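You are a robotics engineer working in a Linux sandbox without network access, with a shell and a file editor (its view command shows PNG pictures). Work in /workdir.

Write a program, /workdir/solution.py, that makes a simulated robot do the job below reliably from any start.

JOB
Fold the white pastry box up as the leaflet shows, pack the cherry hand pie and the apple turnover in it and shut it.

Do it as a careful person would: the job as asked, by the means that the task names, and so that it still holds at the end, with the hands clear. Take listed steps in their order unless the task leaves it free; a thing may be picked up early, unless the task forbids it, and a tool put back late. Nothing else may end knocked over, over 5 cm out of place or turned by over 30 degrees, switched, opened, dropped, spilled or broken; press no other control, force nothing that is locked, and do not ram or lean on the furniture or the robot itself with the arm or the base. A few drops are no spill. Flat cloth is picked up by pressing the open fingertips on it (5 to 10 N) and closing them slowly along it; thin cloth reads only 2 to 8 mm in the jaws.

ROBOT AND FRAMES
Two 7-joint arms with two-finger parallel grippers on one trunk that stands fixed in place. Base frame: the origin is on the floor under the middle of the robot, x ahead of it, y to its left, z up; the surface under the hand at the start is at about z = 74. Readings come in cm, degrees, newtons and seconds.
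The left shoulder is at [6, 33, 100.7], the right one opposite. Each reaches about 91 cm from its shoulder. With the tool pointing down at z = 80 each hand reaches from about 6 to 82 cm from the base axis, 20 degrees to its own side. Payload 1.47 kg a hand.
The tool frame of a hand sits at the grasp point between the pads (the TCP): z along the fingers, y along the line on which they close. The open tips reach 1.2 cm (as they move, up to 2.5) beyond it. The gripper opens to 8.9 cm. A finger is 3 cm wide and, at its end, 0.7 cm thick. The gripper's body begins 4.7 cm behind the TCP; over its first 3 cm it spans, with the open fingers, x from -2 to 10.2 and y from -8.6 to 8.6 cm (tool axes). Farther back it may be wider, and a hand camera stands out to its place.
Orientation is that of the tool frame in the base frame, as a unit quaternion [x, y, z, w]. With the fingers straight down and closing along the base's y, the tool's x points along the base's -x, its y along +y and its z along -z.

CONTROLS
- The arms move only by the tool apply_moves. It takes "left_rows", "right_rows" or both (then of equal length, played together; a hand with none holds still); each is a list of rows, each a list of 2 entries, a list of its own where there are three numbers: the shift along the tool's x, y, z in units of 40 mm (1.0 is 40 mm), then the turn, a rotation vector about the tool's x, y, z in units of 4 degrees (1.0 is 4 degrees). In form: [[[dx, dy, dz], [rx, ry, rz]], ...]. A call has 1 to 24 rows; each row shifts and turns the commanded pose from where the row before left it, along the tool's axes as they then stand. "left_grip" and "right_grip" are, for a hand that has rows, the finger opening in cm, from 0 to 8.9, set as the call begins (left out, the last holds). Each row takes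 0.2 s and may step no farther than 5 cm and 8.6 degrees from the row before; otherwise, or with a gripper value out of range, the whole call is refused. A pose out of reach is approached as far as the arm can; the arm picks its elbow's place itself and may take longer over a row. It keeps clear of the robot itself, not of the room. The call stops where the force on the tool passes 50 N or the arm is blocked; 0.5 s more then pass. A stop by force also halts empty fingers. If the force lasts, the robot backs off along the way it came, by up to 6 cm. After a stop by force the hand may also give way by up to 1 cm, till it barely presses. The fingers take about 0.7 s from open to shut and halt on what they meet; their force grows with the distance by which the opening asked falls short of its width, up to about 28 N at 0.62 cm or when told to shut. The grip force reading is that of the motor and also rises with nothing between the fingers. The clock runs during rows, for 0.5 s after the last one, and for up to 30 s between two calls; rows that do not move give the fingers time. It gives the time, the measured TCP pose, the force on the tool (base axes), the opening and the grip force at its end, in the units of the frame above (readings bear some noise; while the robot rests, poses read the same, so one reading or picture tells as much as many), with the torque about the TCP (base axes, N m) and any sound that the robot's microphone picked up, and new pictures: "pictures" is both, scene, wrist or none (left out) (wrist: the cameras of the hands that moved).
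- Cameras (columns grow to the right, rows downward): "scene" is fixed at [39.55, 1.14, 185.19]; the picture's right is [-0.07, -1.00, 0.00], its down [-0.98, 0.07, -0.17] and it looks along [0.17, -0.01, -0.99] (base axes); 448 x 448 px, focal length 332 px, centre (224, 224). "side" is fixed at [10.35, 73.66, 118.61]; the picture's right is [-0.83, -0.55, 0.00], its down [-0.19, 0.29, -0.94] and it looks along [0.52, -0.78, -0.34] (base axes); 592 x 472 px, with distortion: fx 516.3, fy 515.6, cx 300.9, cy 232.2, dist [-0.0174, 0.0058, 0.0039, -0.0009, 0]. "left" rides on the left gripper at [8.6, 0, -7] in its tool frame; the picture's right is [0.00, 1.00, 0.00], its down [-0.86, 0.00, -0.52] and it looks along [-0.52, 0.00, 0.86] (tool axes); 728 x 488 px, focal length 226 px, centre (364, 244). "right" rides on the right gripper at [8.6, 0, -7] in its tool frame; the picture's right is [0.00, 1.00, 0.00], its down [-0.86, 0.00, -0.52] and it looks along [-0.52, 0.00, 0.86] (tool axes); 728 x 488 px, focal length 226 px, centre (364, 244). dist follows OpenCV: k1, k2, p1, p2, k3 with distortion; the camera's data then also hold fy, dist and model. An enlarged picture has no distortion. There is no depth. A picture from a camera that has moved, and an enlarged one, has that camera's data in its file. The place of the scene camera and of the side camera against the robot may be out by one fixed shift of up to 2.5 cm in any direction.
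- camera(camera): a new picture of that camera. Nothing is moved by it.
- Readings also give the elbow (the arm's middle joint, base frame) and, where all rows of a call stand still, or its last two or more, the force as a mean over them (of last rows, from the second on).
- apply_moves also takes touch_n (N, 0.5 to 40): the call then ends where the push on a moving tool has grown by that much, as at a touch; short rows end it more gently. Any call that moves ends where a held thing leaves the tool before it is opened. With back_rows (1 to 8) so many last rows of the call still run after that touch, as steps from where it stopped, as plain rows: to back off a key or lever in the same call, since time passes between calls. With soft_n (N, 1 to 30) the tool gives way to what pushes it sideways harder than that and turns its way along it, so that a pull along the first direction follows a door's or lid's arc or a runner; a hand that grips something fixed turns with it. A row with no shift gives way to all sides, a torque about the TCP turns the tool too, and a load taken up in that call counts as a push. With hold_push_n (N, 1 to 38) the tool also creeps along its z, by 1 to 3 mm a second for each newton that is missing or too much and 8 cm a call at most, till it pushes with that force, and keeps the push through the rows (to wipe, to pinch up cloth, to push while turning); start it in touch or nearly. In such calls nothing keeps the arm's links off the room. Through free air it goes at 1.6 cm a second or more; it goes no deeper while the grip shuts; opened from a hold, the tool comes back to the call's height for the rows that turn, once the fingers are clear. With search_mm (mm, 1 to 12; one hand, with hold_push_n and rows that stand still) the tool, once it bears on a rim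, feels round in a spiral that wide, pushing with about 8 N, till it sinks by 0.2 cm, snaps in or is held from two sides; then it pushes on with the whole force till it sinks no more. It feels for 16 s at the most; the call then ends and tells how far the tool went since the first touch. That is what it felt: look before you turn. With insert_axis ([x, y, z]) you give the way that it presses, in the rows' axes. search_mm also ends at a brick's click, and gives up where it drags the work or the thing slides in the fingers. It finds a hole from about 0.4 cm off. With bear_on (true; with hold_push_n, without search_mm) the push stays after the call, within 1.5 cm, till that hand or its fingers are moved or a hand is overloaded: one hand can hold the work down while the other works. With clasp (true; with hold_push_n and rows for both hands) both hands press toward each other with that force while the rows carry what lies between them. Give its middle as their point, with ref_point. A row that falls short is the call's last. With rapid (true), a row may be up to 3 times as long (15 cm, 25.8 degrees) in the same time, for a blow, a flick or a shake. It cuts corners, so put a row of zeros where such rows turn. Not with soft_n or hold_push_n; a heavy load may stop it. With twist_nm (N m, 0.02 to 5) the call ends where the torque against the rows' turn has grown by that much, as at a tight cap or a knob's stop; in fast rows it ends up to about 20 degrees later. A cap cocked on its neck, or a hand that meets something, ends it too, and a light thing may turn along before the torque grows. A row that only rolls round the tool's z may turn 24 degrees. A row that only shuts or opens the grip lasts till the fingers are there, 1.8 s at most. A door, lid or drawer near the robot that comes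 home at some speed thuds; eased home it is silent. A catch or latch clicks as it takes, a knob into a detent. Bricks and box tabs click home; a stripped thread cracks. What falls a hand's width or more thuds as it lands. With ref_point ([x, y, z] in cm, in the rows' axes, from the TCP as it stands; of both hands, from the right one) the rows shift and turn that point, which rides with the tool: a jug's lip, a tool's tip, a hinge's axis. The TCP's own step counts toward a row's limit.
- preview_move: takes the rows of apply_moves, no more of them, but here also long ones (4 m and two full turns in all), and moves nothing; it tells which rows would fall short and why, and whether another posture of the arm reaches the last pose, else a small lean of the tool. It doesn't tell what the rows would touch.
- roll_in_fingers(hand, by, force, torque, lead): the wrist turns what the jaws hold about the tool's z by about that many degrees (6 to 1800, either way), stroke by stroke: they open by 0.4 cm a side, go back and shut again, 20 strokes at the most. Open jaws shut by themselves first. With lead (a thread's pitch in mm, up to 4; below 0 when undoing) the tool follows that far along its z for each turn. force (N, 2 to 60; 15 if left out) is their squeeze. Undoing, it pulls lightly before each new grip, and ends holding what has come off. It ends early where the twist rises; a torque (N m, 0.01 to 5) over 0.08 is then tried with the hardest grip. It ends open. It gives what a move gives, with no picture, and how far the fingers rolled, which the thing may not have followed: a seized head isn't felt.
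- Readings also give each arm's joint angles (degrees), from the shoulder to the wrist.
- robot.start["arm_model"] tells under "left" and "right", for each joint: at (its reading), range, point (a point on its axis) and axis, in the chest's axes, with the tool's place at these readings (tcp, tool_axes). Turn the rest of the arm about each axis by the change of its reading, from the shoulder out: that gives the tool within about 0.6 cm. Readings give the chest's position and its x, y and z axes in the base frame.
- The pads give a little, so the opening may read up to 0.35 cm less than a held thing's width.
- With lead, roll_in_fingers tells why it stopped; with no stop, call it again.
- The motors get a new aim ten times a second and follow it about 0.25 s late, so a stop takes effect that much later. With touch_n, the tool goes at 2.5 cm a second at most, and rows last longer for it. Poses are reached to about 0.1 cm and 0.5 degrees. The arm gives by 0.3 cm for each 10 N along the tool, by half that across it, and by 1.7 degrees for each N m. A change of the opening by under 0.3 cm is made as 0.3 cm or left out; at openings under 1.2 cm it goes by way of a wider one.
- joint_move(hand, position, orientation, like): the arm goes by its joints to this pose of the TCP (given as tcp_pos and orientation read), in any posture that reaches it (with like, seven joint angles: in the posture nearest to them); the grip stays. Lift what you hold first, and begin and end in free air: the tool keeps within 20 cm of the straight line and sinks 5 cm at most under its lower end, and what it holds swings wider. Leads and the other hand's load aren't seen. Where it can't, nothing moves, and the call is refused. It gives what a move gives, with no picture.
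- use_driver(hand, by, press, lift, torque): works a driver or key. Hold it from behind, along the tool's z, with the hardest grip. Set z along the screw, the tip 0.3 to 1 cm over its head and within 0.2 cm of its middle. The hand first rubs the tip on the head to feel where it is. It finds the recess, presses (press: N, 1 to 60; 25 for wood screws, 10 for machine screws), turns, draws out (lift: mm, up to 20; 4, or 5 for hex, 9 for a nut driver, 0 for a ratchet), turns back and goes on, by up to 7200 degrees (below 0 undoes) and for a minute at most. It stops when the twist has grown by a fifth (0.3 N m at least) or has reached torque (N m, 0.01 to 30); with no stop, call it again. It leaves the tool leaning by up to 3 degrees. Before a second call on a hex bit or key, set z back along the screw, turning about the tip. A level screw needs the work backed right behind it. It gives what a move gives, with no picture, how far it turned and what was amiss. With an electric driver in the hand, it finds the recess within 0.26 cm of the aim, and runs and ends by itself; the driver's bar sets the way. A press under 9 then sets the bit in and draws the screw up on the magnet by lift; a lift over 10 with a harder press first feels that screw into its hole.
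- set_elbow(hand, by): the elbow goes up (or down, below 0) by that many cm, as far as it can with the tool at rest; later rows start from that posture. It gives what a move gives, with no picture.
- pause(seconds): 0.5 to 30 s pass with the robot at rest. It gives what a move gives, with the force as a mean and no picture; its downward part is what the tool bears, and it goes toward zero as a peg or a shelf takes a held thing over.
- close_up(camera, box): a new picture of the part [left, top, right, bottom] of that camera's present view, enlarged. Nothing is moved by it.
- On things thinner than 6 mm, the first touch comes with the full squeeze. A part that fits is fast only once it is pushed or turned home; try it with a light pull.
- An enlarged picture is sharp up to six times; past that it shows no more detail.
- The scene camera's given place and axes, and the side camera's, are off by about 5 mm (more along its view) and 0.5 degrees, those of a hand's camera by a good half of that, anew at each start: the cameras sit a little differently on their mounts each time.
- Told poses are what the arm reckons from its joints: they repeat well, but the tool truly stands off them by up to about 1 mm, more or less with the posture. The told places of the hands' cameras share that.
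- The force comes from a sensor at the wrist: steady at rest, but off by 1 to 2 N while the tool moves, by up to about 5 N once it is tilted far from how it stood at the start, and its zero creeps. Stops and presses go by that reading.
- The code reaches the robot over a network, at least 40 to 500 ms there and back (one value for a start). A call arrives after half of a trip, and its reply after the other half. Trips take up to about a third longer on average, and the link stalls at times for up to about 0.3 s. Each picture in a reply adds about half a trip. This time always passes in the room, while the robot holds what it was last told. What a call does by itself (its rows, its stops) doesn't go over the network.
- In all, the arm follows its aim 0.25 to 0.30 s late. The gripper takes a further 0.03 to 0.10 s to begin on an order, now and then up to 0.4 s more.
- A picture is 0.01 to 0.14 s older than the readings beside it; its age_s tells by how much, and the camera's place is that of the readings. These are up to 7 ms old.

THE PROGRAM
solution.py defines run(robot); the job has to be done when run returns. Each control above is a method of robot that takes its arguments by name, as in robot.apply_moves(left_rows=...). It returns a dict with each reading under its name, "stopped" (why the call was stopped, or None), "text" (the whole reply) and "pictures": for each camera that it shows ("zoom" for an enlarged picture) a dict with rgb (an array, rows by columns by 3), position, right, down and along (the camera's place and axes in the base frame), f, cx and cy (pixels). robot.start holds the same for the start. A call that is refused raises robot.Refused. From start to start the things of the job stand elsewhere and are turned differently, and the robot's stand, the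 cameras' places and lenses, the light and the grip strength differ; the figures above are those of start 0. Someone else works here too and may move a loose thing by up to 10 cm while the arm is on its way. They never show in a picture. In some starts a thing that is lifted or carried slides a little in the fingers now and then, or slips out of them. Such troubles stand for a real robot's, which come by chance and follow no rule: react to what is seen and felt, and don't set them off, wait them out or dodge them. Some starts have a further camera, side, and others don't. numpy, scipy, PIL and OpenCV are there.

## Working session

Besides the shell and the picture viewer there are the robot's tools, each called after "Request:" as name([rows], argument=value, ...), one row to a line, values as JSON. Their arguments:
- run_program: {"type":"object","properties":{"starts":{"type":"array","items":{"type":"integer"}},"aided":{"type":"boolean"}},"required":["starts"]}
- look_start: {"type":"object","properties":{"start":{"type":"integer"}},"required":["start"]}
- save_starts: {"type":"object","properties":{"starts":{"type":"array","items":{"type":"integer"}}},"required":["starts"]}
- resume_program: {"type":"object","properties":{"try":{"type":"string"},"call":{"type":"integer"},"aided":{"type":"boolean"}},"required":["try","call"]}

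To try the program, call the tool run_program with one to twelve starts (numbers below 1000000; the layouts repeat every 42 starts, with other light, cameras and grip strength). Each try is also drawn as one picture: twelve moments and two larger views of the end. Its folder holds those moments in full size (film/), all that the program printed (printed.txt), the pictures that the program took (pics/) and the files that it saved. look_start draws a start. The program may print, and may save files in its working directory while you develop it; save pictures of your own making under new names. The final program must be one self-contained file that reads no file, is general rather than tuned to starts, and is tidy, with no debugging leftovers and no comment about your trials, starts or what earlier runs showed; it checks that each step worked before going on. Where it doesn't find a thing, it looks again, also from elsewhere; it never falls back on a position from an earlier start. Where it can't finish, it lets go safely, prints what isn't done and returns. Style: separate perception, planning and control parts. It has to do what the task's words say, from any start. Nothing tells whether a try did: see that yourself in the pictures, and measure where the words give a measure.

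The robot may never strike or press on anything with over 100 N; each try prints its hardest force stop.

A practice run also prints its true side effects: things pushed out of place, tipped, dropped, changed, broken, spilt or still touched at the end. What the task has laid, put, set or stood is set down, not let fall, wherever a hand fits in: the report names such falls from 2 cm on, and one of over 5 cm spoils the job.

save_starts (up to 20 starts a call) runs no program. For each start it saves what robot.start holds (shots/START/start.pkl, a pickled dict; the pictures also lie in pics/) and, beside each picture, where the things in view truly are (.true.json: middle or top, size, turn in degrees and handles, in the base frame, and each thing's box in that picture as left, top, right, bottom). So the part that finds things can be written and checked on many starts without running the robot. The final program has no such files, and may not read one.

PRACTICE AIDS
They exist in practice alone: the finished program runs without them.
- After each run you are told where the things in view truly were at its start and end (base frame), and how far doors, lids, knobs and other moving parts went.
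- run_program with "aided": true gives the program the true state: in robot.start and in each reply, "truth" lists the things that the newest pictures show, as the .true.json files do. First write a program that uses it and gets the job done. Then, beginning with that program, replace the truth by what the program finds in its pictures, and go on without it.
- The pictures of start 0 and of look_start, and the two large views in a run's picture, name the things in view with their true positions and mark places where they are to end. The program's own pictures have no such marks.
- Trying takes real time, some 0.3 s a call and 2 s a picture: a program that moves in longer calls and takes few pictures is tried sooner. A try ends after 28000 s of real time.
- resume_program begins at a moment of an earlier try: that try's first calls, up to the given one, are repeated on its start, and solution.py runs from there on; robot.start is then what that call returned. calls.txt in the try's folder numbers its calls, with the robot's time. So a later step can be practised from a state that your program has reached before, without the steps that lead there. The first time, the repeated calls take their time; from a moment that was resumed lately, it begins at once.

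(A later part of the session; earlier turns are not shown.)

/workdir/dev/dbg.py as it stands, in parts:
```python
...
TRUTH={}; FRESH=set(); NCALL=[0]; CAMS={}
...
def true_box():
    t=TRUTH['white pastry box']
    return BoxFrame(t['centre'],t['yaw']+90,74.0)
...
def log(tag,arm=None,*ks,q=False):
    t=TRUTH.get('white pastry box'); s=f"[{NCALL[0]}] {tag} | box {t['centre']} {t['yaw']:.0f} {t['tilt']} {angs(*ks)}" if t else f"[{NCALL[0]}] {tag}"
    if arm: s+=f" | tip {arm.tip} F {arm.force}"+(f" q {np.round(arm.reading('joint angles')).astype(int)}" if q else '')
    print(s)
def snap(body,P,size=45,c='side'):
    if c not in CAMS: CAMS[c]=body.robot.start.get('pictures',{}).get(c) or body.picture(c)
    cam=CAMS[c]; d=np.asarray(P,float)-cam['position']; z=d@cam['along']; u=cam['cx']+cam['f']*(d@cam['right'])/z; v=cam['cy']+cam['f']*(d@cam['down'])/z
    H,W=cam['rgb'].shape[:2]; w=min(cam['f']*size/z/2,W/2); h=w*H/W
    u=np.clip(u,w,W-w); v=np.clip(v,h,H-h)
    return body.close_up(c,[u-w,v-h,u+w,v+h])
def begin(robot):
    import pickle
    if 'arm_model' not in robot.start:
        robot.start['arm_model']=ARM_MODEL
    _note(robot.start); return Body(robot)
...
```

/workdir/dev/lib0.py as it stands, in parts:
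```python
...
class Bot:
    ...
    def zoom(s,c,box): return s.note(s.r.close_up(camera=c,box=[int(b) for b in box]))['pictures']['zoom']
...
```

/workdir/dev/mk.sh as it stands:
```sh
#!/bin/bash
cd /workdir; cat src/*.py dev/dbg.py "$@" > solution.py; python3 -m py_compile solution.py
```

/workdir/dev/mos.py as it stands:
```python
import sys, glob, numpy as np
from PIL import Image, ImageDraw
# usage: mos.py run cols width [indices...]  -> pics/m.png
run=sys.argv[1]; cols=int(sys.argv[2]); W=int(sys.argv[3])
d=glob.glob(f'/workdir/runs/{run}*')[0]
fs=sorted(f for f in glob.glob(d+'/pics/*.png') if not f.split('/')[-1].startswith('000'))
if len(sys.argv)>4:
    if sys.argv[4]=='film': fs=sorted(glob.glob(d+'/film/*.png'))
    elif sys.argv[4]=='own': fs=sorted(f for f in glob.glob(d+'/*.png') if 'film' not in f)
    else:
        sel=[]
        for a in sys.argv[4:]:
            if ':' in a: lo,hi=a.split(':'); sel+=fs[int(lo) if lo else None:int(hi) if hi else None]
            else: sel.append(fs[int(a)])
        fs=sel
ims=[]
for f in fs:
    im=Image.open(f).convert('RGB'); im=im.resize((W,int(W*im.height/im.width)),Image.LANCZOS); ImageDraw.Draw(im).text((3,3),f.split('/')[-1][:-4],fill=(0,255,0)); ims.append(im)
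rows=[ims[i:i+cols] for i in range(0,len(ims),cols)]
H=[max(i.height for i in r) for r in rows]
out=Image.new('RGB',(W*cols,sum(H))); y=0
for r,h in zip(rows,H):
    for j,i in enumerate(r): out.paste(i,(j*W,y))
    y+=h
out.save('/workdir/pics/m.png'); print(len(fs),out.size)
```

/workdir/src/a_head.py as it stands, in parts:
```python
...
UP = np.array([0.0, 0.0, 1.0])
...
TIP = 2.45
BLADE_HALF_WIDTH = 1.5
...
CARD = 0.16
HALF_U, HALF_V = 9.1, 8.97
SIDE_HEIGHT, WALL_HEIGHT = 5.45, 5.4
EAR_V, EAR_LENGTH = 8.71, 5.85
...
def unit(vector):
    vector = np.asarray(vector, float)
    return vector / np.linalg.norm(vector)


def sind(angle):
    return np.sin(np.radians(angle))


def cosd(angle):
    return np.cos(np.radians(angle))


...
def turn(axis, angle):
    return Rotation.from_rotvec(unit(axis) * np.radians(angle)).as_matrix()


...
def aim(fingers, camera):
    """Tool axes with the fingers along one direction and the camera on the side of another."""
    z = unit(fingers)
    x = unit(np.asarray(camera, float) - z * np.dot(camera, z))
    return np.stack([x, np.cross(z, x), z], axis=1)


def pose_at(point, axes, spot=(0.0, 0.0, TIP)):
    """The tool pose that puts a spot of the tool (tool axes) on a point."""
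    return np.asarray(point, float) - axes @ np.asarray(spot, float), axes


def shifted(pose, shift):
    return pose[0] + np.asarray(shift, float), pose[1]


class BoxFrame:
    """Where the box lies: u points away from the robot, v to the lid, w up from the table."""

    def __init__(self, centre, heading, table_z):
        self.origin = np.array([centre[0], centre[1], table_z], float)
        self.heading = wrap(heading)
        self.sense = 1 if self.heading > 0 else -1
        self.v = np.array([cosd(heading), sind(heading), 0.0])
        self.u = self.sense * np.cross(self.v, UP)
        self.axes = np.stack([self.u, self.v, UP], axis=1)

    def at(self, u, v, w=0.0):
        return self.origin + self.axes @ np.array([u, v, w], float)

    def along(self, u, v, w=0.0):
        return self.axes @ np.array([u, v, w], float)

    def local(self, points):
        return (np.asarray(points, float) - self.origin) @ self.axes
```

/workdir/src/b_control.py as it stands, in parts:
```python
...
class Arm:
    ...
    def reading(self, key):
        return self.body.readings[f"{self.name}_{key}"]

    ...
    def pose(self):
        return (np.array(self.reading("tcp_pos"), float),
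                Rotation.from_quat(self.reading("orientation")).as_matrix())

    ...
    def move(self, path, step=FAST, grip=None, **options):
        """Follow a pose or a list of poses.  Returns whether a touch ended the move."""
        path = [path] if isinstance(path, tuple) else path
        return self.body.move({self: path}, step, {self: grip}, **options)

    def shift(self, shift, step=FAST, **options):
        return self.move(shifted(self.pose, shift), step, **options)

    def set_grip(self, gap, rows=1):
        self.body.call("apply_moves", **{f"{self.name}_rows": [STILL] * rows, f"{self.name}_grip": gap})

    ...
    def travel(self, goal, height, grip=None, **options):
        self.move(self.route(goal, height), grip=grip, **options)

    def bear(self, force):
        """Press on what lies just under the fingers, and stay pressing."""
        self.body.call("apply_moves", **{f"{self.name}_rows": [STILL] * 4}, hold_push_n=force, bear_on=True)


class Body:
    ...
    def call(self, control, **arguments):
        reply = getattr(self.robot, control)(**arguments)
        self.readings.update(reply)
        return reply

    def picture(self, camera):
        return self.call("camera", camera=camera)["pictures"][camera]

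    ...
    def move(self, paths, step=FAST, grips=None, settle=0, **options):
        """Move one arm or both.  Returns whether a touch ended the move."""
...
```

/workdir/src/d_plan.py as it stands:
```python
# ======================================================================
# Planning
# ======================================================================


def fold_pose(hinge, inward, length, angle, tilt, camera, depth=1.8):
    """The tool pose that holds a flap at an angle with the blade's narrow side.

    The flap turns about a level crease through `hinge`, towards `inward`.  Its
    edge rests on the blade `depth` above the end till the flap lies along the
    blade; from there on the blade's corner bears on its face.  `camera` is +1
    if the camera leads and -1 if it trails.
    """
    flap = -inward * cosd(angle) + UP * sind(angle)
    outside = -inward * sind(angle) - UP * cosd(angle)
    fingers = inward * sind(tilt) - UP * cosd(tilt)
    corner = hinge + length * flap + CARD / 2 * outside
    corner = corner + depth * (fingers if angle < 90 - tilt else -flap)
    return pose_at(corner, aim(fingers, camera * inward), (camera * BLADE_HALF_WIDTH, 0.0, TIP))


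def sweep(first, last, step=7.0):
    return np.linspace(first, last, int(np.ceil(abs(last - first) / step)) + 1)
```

View /workdir/start0/pics/000_scene.png

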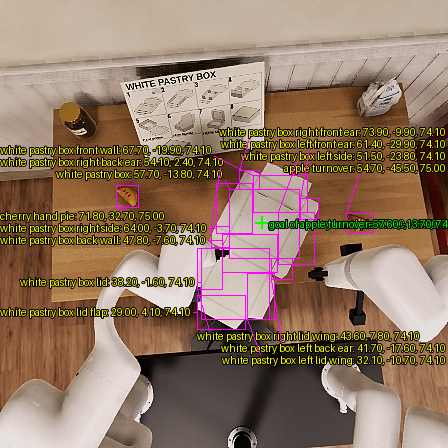

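View /workdir/pics/leaf_side.png

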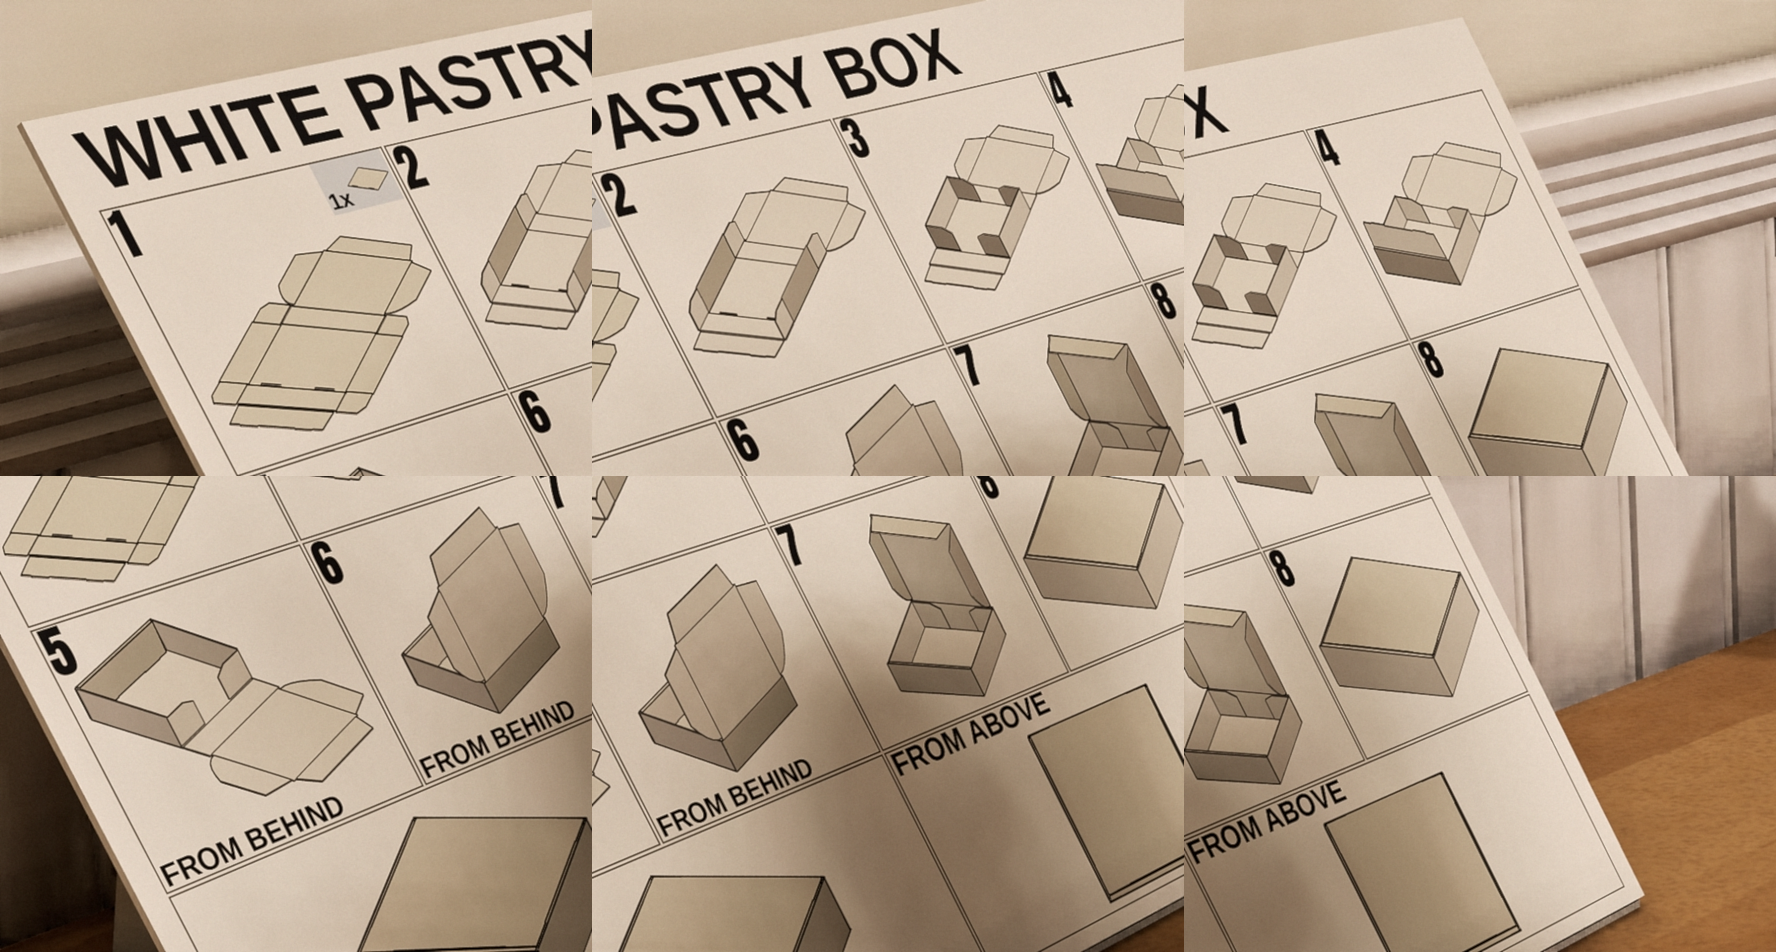

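View /workdir/pics/leaf_scene.png

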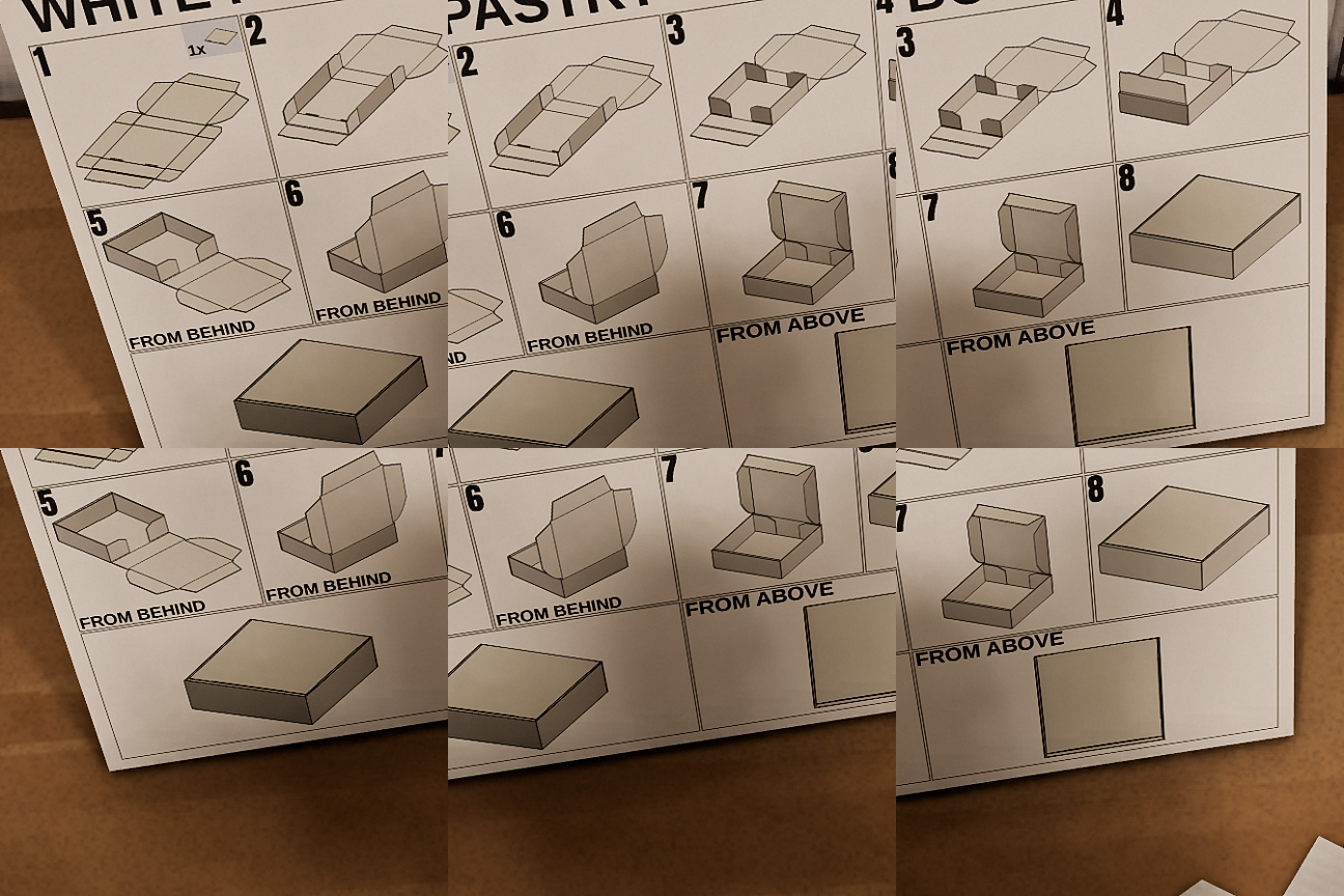

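```bash
cd /workdir && cat > dev/e7.py <<'EOF'
def hold(arm,P,axes,N=15,h=88):
    arm.travel(pose_at(P+0.5*UP,axes),h,grip=0); arm.bear(N)
def run(robot):
    b=begin(robot); b.picture('scene'); B=true_box(); F,L=b.right,b.left
    V=B.at(0,0,4)
    L.shift(18*UP); F.shift(8*UP)
    hold(L,B.at(-2,4),aim(-UP*cosd(20)-B.v*sind(20),B.v),20,90); log('hold',L,q=True)
    B=true_box()
    def f(a,tilt=0): return fold_pose(B.at(HALF_U,-4,CARD/2),-B.u,SIDE_HEIGHT,a,tilt,-1,depth=1.5)
    a0=19
    F.travel(shifted(f(a0),1.5*B.u),86); log('F at',F,q=True)
    for top in (100,130,150,165,178):
        F.move([f(a) for a in sweep(a0,top,6)],1.0,settle=2); snap(b,V,45); log(f'fold{top}',F)
        back=max(19,top*0.5-15)
        F.move([f(a) for a in sweep(top,back,8)],1.5,settle=2); b.picture('scene'); log(f'rel{top}',F)
        a0=back
    b.call('pause',seconds=20); b.picture('scene'); log('later')
EOF
dev/mk.sh dev/e7.py
```

```text
(no output)
```

Request:
resume_program(try="010_start4", call=27, aided=true)

```text
start 4: the program ran to its end; ended at 161 s after 29 calls; force stops 0; side effects: pie box is still touched; picture: runs/011_start4/film.png
truly, at the start (base frame, cm): white pastry box middle [57.3, 5.6, 74.1], turned 1.0 degrees; cherry hand pie middle [65.4, 49.8, 75.0], turned 150.0 degrees; white pastry box inside top [57.3, 5.7, 74.2], turned 1.0 degrees; apple turnover middle [78.4, -24.9, 75.0], turned -129.0 degrees
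truly, at the end (base frame, cm): white pastry box middle [50.0, -7.2, 74.1], turned -1.0 degrees; cherry hand pie middle [65.4, 49.8, 75.0], turned 150.0 degrees; white pastry box inside top [50.0, -7.0, 74.2], turned -1.0 degrees; apple turnover middle [78.4, -24.9, 75.0], turned -129.0 degrees; white pastry box right side middle [58.9, -7.3, 76.8], turned to 95.4 degrees (shut 90.0, open 0.0); white pastry box back wall middle [50.2, 4.5, 74.2], turned to 1.6 degrees (shut 90.0, open 0.0); white pastry box right front ear middle [60.6, -18.3, 76.9], turned to -41.0 degrees (shut 90.0, open 0.0); white pastry box left side middle [38.2, -7.0, 74.1], turned to 1.0 degrees (shut 90.0, open 0.0); white pastry box left back ear middle [38.4, 4.6, 74.2], turned to 0.6 degrees (shut 90.0, open 0.0); white pastry box right back ear middle [61.0, 3.5, 76.9], turned to -42.4 degrees (shut 90.0, open 0.0); white pastry box front wall middle [49.8, -18.8, 74.1], turned to 0.0 degrees (shut 90.0, open 0.0); white pastry box wall top middle [49.8, -21.8, 74.1], turned to -0.1 degrees (shut 90.0, open 0.0); white pastry box lid middle [50.4, 15.8, 74.2], turned to -2.0 degrees (shut 90.0, open 0.0); white pastry box inner wall middle [49.7, -24.7, 74.1], turned to 0.0 degrees (shut 90.0, open 0.0); white pastry box left front ear middle [38.1, -18.6, 74.1], turned to -0.0 degrees (shut 90.0, open 0.0); white pastry box left lid wing middle [39.5, 16.4, 74.2], turned to 0.1 degrees (shut 90.0, open 0.0)
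truly, parts that move: white pastry box left front ear turns from 90 (shut) to 0 (open) degrees: -0 at the start, -0 to -0 on the way, -0 at the end; white pastry box inner wall turns from 90 (shut) to 0 (open) degrees: -0 at the start, -0 to 0.1 on the way, 0 at the end; white pastry box wall top turns from 90 (shut) to 0 (open) degrees: -0 at the start, -0.1 to -0 on the way, -0.1 at the end; white pastry box front wall turns from 90 (shut) to 0 (open) degrees: -0 at the start, -0 to 0.5 on the way, 0 at the end; white pastry box left side turns from 90 (shut) to 0 (open) degrees: 0 at the start, 0 to 9.4 on the way, 1 at the end; white pastry box right front ear turns from 90 (shut) to 0 (open) degrees: -0 at the start, -77.1 to 0.4 on the way, -41 at the end; white pastry box right side turns from 90 (shut) to 0 (open) degrees: 0 at the start, 0 to 164.2 on the way, 95.4 at the end; white pastry box back wall turns from 90 (shut) to 0 (open) degrees: -0 at the start, -0 to 19.6 on the way, 1.6 at the end
[5] hold | box [49.8, -6.8, 74.1] 0 0 RS=19 BW=2 LID=-2 | tip [47.94 -2.74 74.58] F [-4.7  5.2 18.5] q [ 19  28  19 122  21  21 105]
[6] F at | box [49.8, -6.8, 74.1] 0 0 RS=19 BW=2 LID=-2 | tip [ 67.16 -10.88  74.34] F [ 0.  -0.4 -0.2] q [20 49  0 78  0 53 20]
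[9] fold100 | box [49.9, -6.9, 74.1] 0 0 RS=101 BW=2 LID=-2 | tip [ 59.77 -10.8   77.96] F [ 1.8 -0.8 -0.4]
[11] rel100 | box [49.9, -6.9, 74.1] 0 0 RS=54 BW=2 LID=-2 | tip [ 64.91 -10.72  75.6 ] F [-0.2 -0.3 -0.1]
[13] fold130 | box [49.9, -7.0, 74.1] 0 0 RS=129 RBE=-2 BW=2 LID=-2 | tip [ 57.99 -10.84  77.26] F [ 1.4 -0.9  1. ]
[15] rel130 | box [49.9, -7.0, 74.1] 0 0 RS=70 BW=2 LID=-2 | tip [ 63.81 -10.85  76.53] F [ 0.  -0.3  0. ]
[17] fold150 | box [49.9, -7.0, 74.1] 0 0 RS=144 RFE=-13 RBE=-13 BW=2 LID=-2 | tip [ 57.3  -10.76  76.54] F [3.5 0.3 4.1]
[19] rel150 | box [49.9, -7.1, 74.1] 0 0 RS=81 RFE=-2 RBE=-2 BW=2 LID=-2 | tip [ 62.97 -10.84  76.81] F [ 0.1 -0.1  0. ]
[21] fold165 | box [49.9, -7.1, 74.1] -1 0 RS=154 RFE=-40 RBE=-40 BW=2 LID=-2 | tip [ 57.02 -10.78  76.02] F [ 1.2 -3.  11.7]
[23] rel165 | box [49.9, -7.1, 74.1] -1 0 RS=90 RFE=-33 RBE=-34 BW=2 LID=-2 | tip [ 62.15 -10.78  76.68] F [-0.1 -0.4  0. ]
[25] fold178 | box [50.0, -7.1, 74.1] -1 0 RS=164 RFE=-77 RBE=-81 BW=2 LID=-2 | tip [ 56.7  -10.76  75.21] F [-2.  -3.2 14.9]
[27] rel178 | box [50.0, -7.1, 74.1] -1 0 RS=95 RFE=-41 RBE=-42 BW=2 LID=-2 | tip [ 61.82 -10.82  76.85] F [ 0.2 -0.3 -0.3]
[29] later | box [50.0, -7.2, 74.1] -1 0 RS=95 RFE=-41 RBE=-42 BW=2 LID=-2
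```

```bash
cd /workdir && python3 dev/mos.py 011 3 520 1 3 5 7 9 10
```

```text
6 (1560, 1040)
```

View /workdir/pics/m.png

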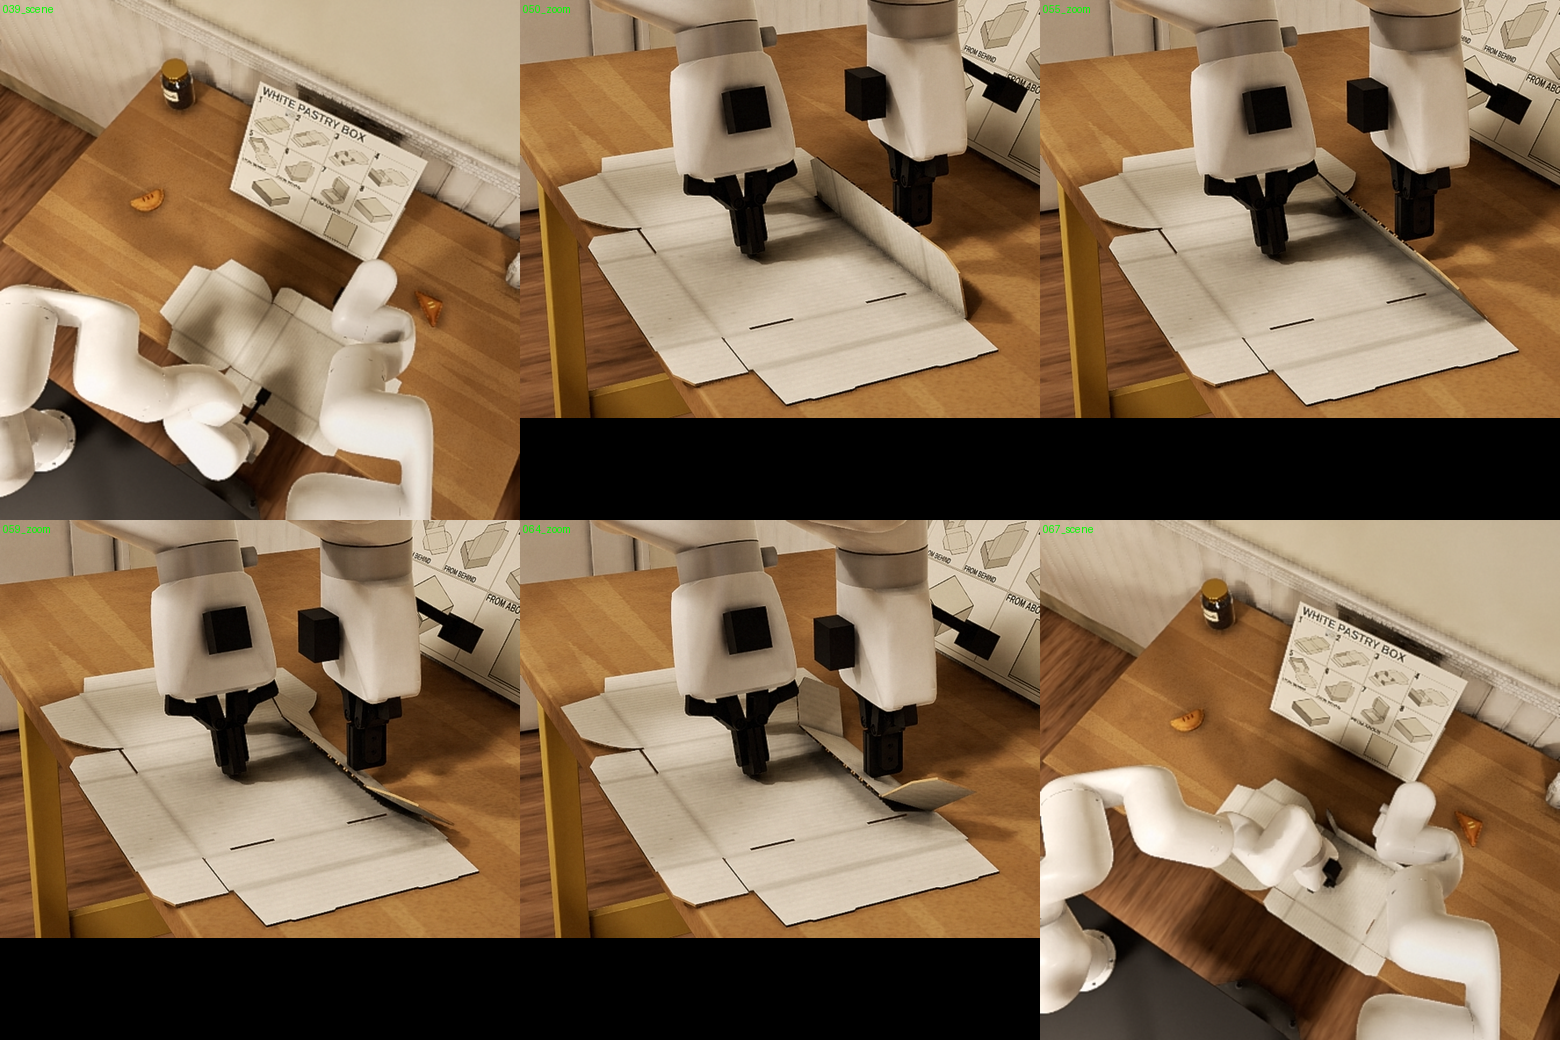

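```bash
cd /workdir && cat >> src/d_plan.py <<'EOF'


def leaning(away, tilt):
    """The way the fingers point when the hand leans off to one side."""
    return -UP * cosd(tilt) - unit(away) * sind(tilt)


def ear_pose(box, side, end, side_angle, angle, radius=3.6, height=3.0):
    """The tool pose that holds an ear at an angle, with the blade along the ear's crease."""
    outward, onward = side * box.u, end * box.v
    crease = outward * cosd(side_angle) + UP * sind(side_angle)
    inward = -outward * sind(side_angle) + UP * cosd(side_angle)
    ear = onward * cosd(angle) + inward * sind(angle)
    outside = onward * sind(angle) - inward * cosd(angle)
    axes = aim(-crease, box.u)
    reach = BLADE_HALF_WIDTH * abs(outside @ axes[:, 0]) + 1.2 * abs(outside @ axes[:, 1])
    root = box.at(side * HALF_U, end * EAR_V, CARD / 2)
    return pose_at(root + height * crease + radius * ear + (reach + CARD / 2) * outside, axes)
EOF
cat > dev/e8.py <<'EOF'
def hold(arm,P,axes,N=15,h=88):
    arm.travel(pose_at(P+0.6*UP,axes),h,grip=0); arm.bear(N)
def run(robot):
    b=begin(robot); b.picture('scene'); B=true_box(); F,L=b.right,b.left
    V=B.at(0,0,4)
    L.shift(18*UP); F.shift(8*UP)
    hold(L,B.at(-2,4),aim(leaning(B.v,20),B.v),20,90); log('hold',L,q=True)
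    B=true_box()
    def f(a,tilt=0): return fold_pose(B.at(HALF_U,-4,CARD/2),-B.u,SIDE_HEIGHT,a,tilt,-1,depth=1.5)
    F.travel(shifted(f(19),1.5*B.u),86)
    F.move([f(a) for a in sweep(19,162,6)],1.0,settle=2); snap(b,V,45); log('far',F)
    F.move([f(a) for a in sweep(162,75,10)],1.5); b.picture('scene'); log('rel',F)
    F.shift(8*UP); L.move(shifted(L.pose,10*UP)); L.shift(B.along(-12,8,0))
    hold(F,B.at(1,-4),aim(leaning(-B.v,20),-B.v),20,86); b.picture('scene'); log('hold',F,q=True)
    B=true_box()
    def n(a): return fold_pose(B.at(-HALF_U,4,CARD/2),B.u,SIDE_HEIGHT,a,20,1,depth=1.5)
    L.travel(shifted(n(0),-1.5*B.u),86); log('L at',L,q=True)
    L.move([shifted(n(a),0.15*B.u) for a in sweep(0,60,5)]+[n(a) for a in sweep(66,138,6)],1.0,settle=2); snap(b,V,45); log('near',L)
    L.move([n(a) for a in sweep(138,60,10)],1.5); b.picture('scene'); log('rel',L)
    L.move([n(a) for a in sweep(60,138,10)],1.5); b.call('pause',seconds=15); b.picture('scene'); log('near',L)
    L.move([n(a) for a in sweep(138,60,10)],1.5); b.picture('scene'); log('rel',L)
    L.move([n(a) for a in sweep(60,162,10)],1.5,settle=2); b.picture('scene'); log('near',L)
    L.move([n(a) for a in sweep(162,75,10)],1.5); b.picture('scene'); log('rel',L)
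    L.shift(8*UP)
    for end,arm,other in ((1,L,F),(-1,F,L)):
        if end<0:
            L.shift(B.along(0,8,6)); F.shift(12*UP); F.shift(-12*B.v)
            hold(L,B.at(0,3),aim(leaning(B.v,20),B.v),20,88)
        for side in (-1,1):
            b.picture('scene'); B=true_box(); sa=TRUTH['right side' if side>0 else 'left side']['now']
            def e(a): return ear_pose(B,side,end,sa,a)
            arm.travel(e(-55),86); log('at',arm,q=True)
            arm.move([e(a) for a in sweep(-55,152,10)],1.2,settle=2); snap(b,V,45); log(f'ear {side} {end}',arm)
            arm.move([e(a) for a in sweep(152,70,12)],1.5); arm.shift(6*UP); b.picture('scene'); log('rel',arm)
    L.shift(12*UP); snap(b,V,45); log('end')
EOF
dev/mk.sh dev/e8.py
```

```text
(no output)
```

Request:
resume_program(try="010_start4", call=27, aided=true)

```text
start 4: the program ran to its end; ended at 236 s after 69 calls; force stops 0; side effects: none; picture: runs/012_start4/film.png
truly, at the start (base frame, cm): white pastry box middle [57.3, 5.6, 74.1], turned 1.0 degrees; cherry hand pie middle [65.4, 49.8, 75.0], turned 150.0 degrees; white pastry box inside top [57.3, 5.7, 74.2], turned 1.0 degrees; apple turnover middle [78.4, -24.9, 75.0], turned -129.0 degrees
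truly, at the end (base frame, cm): white pastry box middle [50.5, -7.0, 74.1], turned -1.0 degrees; cherry hand pie middle [65.4, 49.8, 75.0], turned 150.0 degrees; white pastry box inside top [50.5, -6.9, 74.2], turned -1.0 degrees; apple turnover middle [78.4, -24.9, 75.0], turned -129.0 degrees; white pastry box right front ear middle [57.2, -16.4, 77.3], turned to 79.3 degrees (shut 90.0, open 0.0); white pastry box left back ear middle [43.8, 2.5, 77.3], turned to 77.3 degrees (shut 90.0, open 0.0); white pastry box right back ear middle [57.6, 2.1, 77.3], turned to 79.6 degrees (shut 90.0, open 0.0); white pastry box front wall middle [50.3, -18.7, 74.1], turned to 0.0 degrees (shut 90.0, open 0.0); white pastry box wall top middle [50.2, -21.6, 74.1], turned to -0.1 degrees (shut 90.0, open 0.0); white pastry box right side middle [60.2, -7.2, 76.7], turned to 77.2 degrees (shut 90.0, open 0.0); white pastry box left side middle [40.8, -6.8, 76.8], turned to 77.9 degrees (shut 90.0, open 0.0); white pastry box inner wall middle [50.2, -24.5, 74.1], turned to 0.0 degrees (shut 90.0, open 0.0); white pastry box back wall middle [50.7, 4.7, 74.2], turned to 1.2 degrees (shut 90.0, open 0.0); white pastry box left front ear middle [43.5, -16.1, 77.3], turned to 80.0 degrees (shut 90.0, open 0.0); white pastry box lid middle [50.9, 16.0, 74.2], turned to -1.5 degrees (shut 90.0, open 0.0); white pastry box left lid wing middle [40.0, 16.5, 74.2], turned to 0.1 degrees (shut 90.0, open 0.0)
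truly, parts that move: white pastry box right side turns from 90 (shut) to 0 (open) degrees: 18.7 at the start, 18.7 to 152.6 on the way, 77.2 at the end; white pastry box left side turns from 90 (shut) to 0 (open) degrees: 1 at the start, 1 to 153.5 on the way, 77.9 at the end; white pastry box right front ear turns from 90 (shut) to 0 (open) degrees: 0.4 at the start, -36.5 to 144.7 on the way, 79.3 at the end; white pastry box left back ear turns from 90 (shut) to 0 (open) degrees: 0.6 at the start, -38.9 to 141.8 on the way, 77.3 at the end; white pastry box front wall turns from 90 (shut) to 0 (open) degrees: 0.1 at the start, 0 to 0.1 on the way, 0 at the end; white pastry box right back ear turns from 90 (shut) to 0 (open) degrees: 0 at the start, -36.4 to 146.6 on the way, 79.6 at the end; white pastry box left front ear turns from 90 (shut) to 0 (open) degrees: -0 at the start, -39 to 146.6 on the way, 80 at the end; white pastry box wall top turns from 90 (shut) to 0 (open) degrees: -0.1 at the start, -0.1 to -0.1 on the way, -0.1 at the end
0.2, -6.6, 74.1] -1 0 LS=134 RS=86 RFE=-24 LBE=-2 RBE=-24 LID=-2 | tip [42.33 -2.68 76.38] F [-1.  0.  2.]
[24] rel | box [50.2, -6.6, 74.1] -1 0 LS=72 RS=86 RFE=-24 RBE=-24 LID=-2 | tip [37.31 -2.66 76.77] F [-0.2 -0.4  0. ]
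[27] near | box [50.2, -6.5, 74.1] -1 0 LS=134 RS=86 RFE=-24 LBE=-2 RBE=-24 LID=-2 | tip [42.31 -2.74 76.34] F [-0.7  0.   1.2]
[29] rel | box [50.3, -6.5, 74.1] -1 0 LS=79 RS=86 RFE=-24 RBE=-24 LID=-2 | tip [37.21 -2.69 76.8 ] F [-0.2 -0.4 -0.2]
[31] near | box [50.3, -6.5, 74.1] -1 0 LS=154 RS=86 LFE=-39 RFE=-24 LBE=-39 RBE=-24 LID=-2 | tip [43.18 -2.68 75.36] F [-5.5  3.1 10.7]
[33] rel | box [50.3, -6.5, 74.1] -1 0 LS=87 RS=86 LFE=-25 RFE=-24 LBE=-25 RBE=-24 LID=-2 | tip [38.44 -2.67 76.91] F [-0.2 -0.2 -0.5]
[36] at | box [50.3, -6.5, 74.1] -1 0 LS=87 RS=86 LFE=-25 RFE=-24 LBE=-25 RBE=-24 LID=-2 | tip [37.13  2.86 76.88] F [-0.2 -0.6  0.3] q [  9  12  34 138 -17  31  57]
[38] ear -1 1 | box [50.3, -6.5, 74.1] -1 0 LS=82 RS=86 LFE=-25 RFE=-24 LBE=142 RBE=-24 | tip [44.71  0.07 77.25] F [-0.1 -0.2  0.3]
[41] rel | box [50.3, -6.5, 74.1] -1 0 LS=82 RS=86 LFE=-25 RFE=-24 LBE=77 RBE=-24 | tip [44.07  5.16 83.24] F [-0.2 -0.4  0.2]
[43] at | box [50.3, -6.5, 74.1] -1 0 LS=82 RS=86 LFE=-25 RFE=-24 LBE=77 RBE=-24 | tip [63.78  2.59 76.74] F [-0.7 -0.4 -0.1] q [ 11  54  26  70 -21  65  37]
[45] ear 1 1 | box [50.3, -6.5, 74.1] -1 0 LS=82 RS=82 LFE=-25 RFE=-24 LBE=77 RBE=146 | tip [56.28 -0.16 77.28] F [-0.8 -0.4  0.2]
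[48] rel | box [50.3, -6.5, 74.1] -1 0 LS=82 RS=82 LFE=-25 RFE=-24 LBE=77 RBE=80 | tip [57.07  5.   83.2 ] F [-0.2 -0.4 -0.2]
[55] at | box [50.5, -6.9, 74.1] -1 0 LS=82 RS=82 LFE=-25 RFE=-24 LBE=77 RBE=80 | tip [ 36.78 -15.67  76.56] F [ 0.2 -0.5 -0.1] q [ 24  -4   6 159 -11  19  41]
[57] ear -1 -1 | box [50.6, -6.9, 74.1] -1 0 LS=80 RS=82 LFE=147 RFE=-24 LBE=77 RBE=80 | tip [ 44.35 -13.26  77.52] F [ 0.5 -0.9  0.2]
[60] rel | box [50.6, -7.0, 74.1] -1 0 LS=78 RS=82 LFE=80 RFE=-24 LBE=77 RBE=80 | tip [ 43.47 -18.22  83.4 ] F [ 0.1 -0.1  0.2]
[62] at | box [50.6, -7.0, 74.1] -1 0 LS=78 RS=82 LFE=80 RFE=-24 LBE=77 RBE=80 | tip [ 64.1  -16.4   76.52] F [ 0.  -0.2 -0.3] q [17 44 -2 82  4 62 14]
[64] ear 1 -1 | box [50.6, -7.0, 74.1] -1 0 LS=78 RS=78 LFE=80 RFE=145 LBE=77 RBE=80 | tip [ 56.59 -13.6   77.52] F [-0.4 -0.2  0.4]
[67] rel | box [50.6, -7.1, 74.1] -1 0 LS=78 RS=77 LFE=80 RFE=79 LBE=77 RBE=80 | tip [ 57.16 -18.65  83.47] F [-0.2 -0.1 -0.5]
[69] end | box [50.5, -7.0, 74.1] -1 0 LS=78 RS=77 LFE=80 RFE=79 LBE=77 RBE=80
```

```bash
cd /workdir && head -12 runs/012_start4/printed.txt; ls runs/012_start4/pics | grep zoom.png; python3 - <<'EOF'
import glob
from PIL import Image
fs=sorted(glob.glob('/workdir/runs/012_start4/pics/*zoom.png'))[-4:]
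ims=[Image.open(f).convert('RGB') for f in fs]
w,h=ims[0].size
o=Image.new('RGB',(2*w,2*h))
for i,m in enumerate(ims): o.paste(m,((i%2)*w,(i//2)*h))
o.save('/workdir/pics/m.png')
EOF
```

```text
[5] hold | box [49.8, -6.7, 74.1] 0 0 RS=19 BW=2 LID=-2 | tip [47.91 -2.7  74.57] F [-5.1  5.4 18.2] q [ 19  28  18 122  21  21 106]
[10] far | box [49.9, -6.8, 74.1] 0 0 RS=153 RFE=-36 RBE=-36 BW=2 LID=-2 | tip [ 56.96 -10.68  76.1 ] F [ 1.8 -3.   9.8]
[12] rel | box [49.9, -6.9, 74.1] 0 0 RS=86 RFE=-24 RBE=-24 BW=2 LID=-2 | tip [ 61.62 -10.73  77.13] F [ 0.1 -0.4  0. ]
[18] hold | box [50.0, -6.7, 74.1] 0 0 RS=86 RFE=-24 RBE=-24 BW=2 LID=-2 | tip [ 51.08 -10.58  74.63] F [-7.2 -6.2 21.2] q [ 22  22  -1 126  40  30  77]
[19] L at | box [50.0, -6.7, 74.1] 0 0 RS=86 RFE=-24 RBE=-24 BW=2 LID=-2 | tip [33.03 -2.77 72.05] F [-0.5  0.1 -0.2] q [ 25  22  30 137 -69  28 116]
[22] near | box [50.2, -6.6, 74.1] -1 0 LS=134 RS=86 RFE=-24 LBE=-2 RBE=-24 LID=-2 | tip [42.33 -2.68 76.38] F [-1.  0.  2.]
[24] rel | box [50.2, -6.6, 74.1] -1 0 LS=72 RS=86 RFE=-24 RBE=-24 LID=-2 | tip [37.31 -2.66 76.77] F [-0.2 -0.4  0. ]
[27] near | box [50.2, -6.5, 74.1] -1 0 LS=134 RS=86 RFE=-24 LBE=-2 RBE=-24 LID=-2 | tip [42.31 -2.74 76.34] F [-0.7  0.   1.2]
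[29] rel | box [50.3, -6.5, 74.1] -1 0 LS=79 RS=86 RFE=-24 RBE=-24 LID=-2 | tip [37.21 -2.69 76.8 ] F [-0.2 -0.4 -0.2]
[31] near | box [50.3, -6.5, 74.1] -1 0 LS=154 RS=86 LFE=-39 RFE=-24 LBE=-39 RBE=-24 LID=-2 | tip [43.18 -2.68 75.36] F [-5.5  3.1 10.7]
[33] rel | box [50.3, -6.5, 74.1] -1 0 LS=87 RS=86 LFE=-25 RFE=-24 LBE=-25 RBE=-24 LID=-2 | tip [38.44 -2.67 76.91] F [-0.2 -0.2 -0.5]
[36] at | box [50.3, -6.5, 74.1] -1 0 LS=87 RS=86 LFE=-25 RFE=-24 LBE=-25 RBE=-24 LID=-2 | tip [37.13  2.86 76.88] F [-0.2 -0.6  0.3] q [  9  12  34 138 -17  31  57]
039_zoom.png
052_zoom.png
068_zoom.png
085_zoom.png
093_zoom.png
107_zoom.png
115_zoom.png
121_zoom.png
```

View /workdir/pics/m.png

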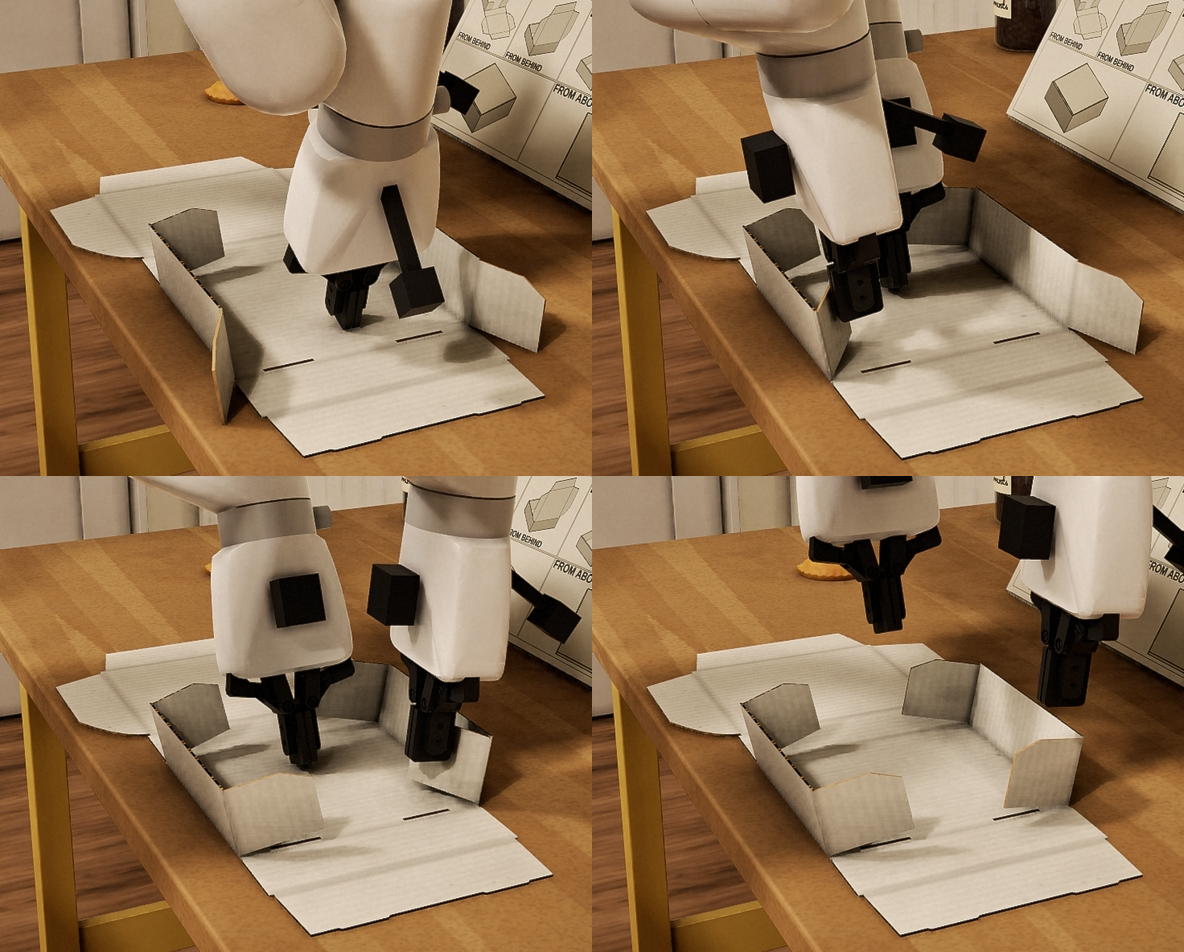

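```bash
cd /workdir && cat >> src/a_head.py <<'EOF'
EOF
python3 - <<'EOF'
import re
s=open('/workdir/src/a_head.py').read()
s=s.replace('''class BoxFrame:''','''def swung(pose, point, axis, angle):
    """A pose after a turn about a line."""
    rotation = turn(axis, angle)
    return point + rotation @ (pose[0] - point), rotation @ pose[1]


class BoxFrame:''')
open('/workdir/src/a_head.py','w').write(s)
EOF
cat > dev/e9.py <<'EOF'
def hold(arm,P,axes,N=15,h=88):
    arm.travel(pose_at(P+0.6*UP,axes),h,grip=0); arm.bear(N)
def jaw_pose(B,v,w,gap,tilt,finger,u=0):
    axes=aim(leaning(-B.v,tilt),B.u); s=np.sign(axes[:,1]@B.v)*finger
    return pose_at(B.at(u,v,w),axes,(0,s*gap/2,TIP))
def run(robot):
    b=begin(robot); b.picture('scene'); B=true_box(); F,L=b.right,b.left
    V=B.at(0,-6,5)
    L.shift(B.along(-6,6,2))
    hold(F,B.at(0,-13),aim(leaning(-B.v,15),B.u),15,88); log('hold',F,q=True)
    b.picture('scene'); B=true_box(); sa=TRUTH['left side']['now']
    c=-B.u*cosd(sa)+UP*sind(sa)
    grip=(B.at(-HALF_U,3)+4.2*c, aim(-(c*cosd(25)+B.v*sind(25)),B.v))
    L.travel(shifted(grip,5*c),88,grip=4); L.move(grip,1.5); L.set_grip(0); log('pinch',L,q=True); print(L.gap)
    ax=np.cross(B.v,UP); H=B.at(0,-HALF_V,CARD/2)
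    L.move([swung(grip,H,ax,a) for a in sweep(0,40,4)],1.2,settle=3); snap(b,V,55); log('T',L,q=True)
    L.move([swung(grip,H,ax,a) for a in sweep(40,12,4)],1.5); F.shift(B.along(0,-4,9)); L.move([swung(grip,H,ax,a) for a in sweep(12,0,4)],1.5)
    L.set_grip(3); L.shift(7*c); snap(b,V,45); log('after T',L)
    hold(L,B.at(0,3),aim(leaning(B.v,20),B.v),20,86); b.picture('scene'); log('hold',L); B=true_box()
    def f(a): return fold_pose(B.at(0,-HALF_V,CARD/2),B.v,11.0,a,20,-1,depth=1.8)
    F.travel(shifted(f(13),-2*B.v),88); log('F at',F,q=True)
    for a0,a1 in ((13,50),(50,90)):
        F.move([f(a) for a in sweep(a0,a1,5)],1.2,settle=2); snap(b,V,40); log(f'FW{a1}',F)
    def r(rho): return fold_pose(B.at(0,-HALF_V+0.3,WALL_HEIGHT+0.3),B.v,5.4,90+rho,20,-1,depth=1.8)
    for a0,a1 in ((0,45),(45,90)):
        F.move([r(a) for a in sweep(a0,a1,8)],1.0,settle=2); snap(b,V,40); log(f'roll{a1}',F)
    F.move([r(a) for a in sweep(90,20,10)]+[shifted(r(20),B.along(0,-8,1))],1.5); snap(b,V,40); log('rel',F)
    g=5.0
    F.travel(jaw_pose(B,-17,7.6,g,25,1),86,grip=g); snap(b,V,40); log('jaws',F,q=True)
    F.move([jaw_pose(B,-6.2,7.7,g,25,1)],1.0,settle=2); snap(b,V,40); log('push',F)
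    F.move([jaw_pose(B,-5.2,6.6,g,25,1),jaw_pose(B,-5.0,5.2,g,25,1)],0.7,settle=2); snap(b,V,40); log('down',F)
    for g,tilt,w in ((4.4,18,2.6),(3.6,8,2.2),(2.6,0,2.0),(1.6,0,1.5)):
        F.move([jaw_pose(B,-9.15,w,g,tilt,-1)],0.5,grip=g,settle=2); snap(b,V,40); log(f'gap{g}',F); print(F.gap,F.reading('grasp_force'))
    F.move([jaw_pose(B,-9.15,1.2,0.7,0,-1)],0.5,grip=0,settle=4); snap(b,V,40); log('pinch',F); print(F.gap,F.reading('grasp_force'))
    F.set_grip(3); F.shift(8*UP); snap(b,V,40); log('end',F)
EOF
dev/mk.sh dev/e9.py
```

```text
(no output)
```

Request:
resume_program(try="012_start4", call=108, aided=true)

```text
refused: call: 1 to 96 in that try
```

```bash
cd /workdir && tail -3 runs/012_start4/calls.txt; head -3 runs/012_start4/calls.txt
```

```text
94 232.6 s camera
95 234.6 s apply_moves
96 235.1 s close_up
1 5.7 s apply_moves
2 7.9 s apply_moves
3 11.4 s apply_moves
```

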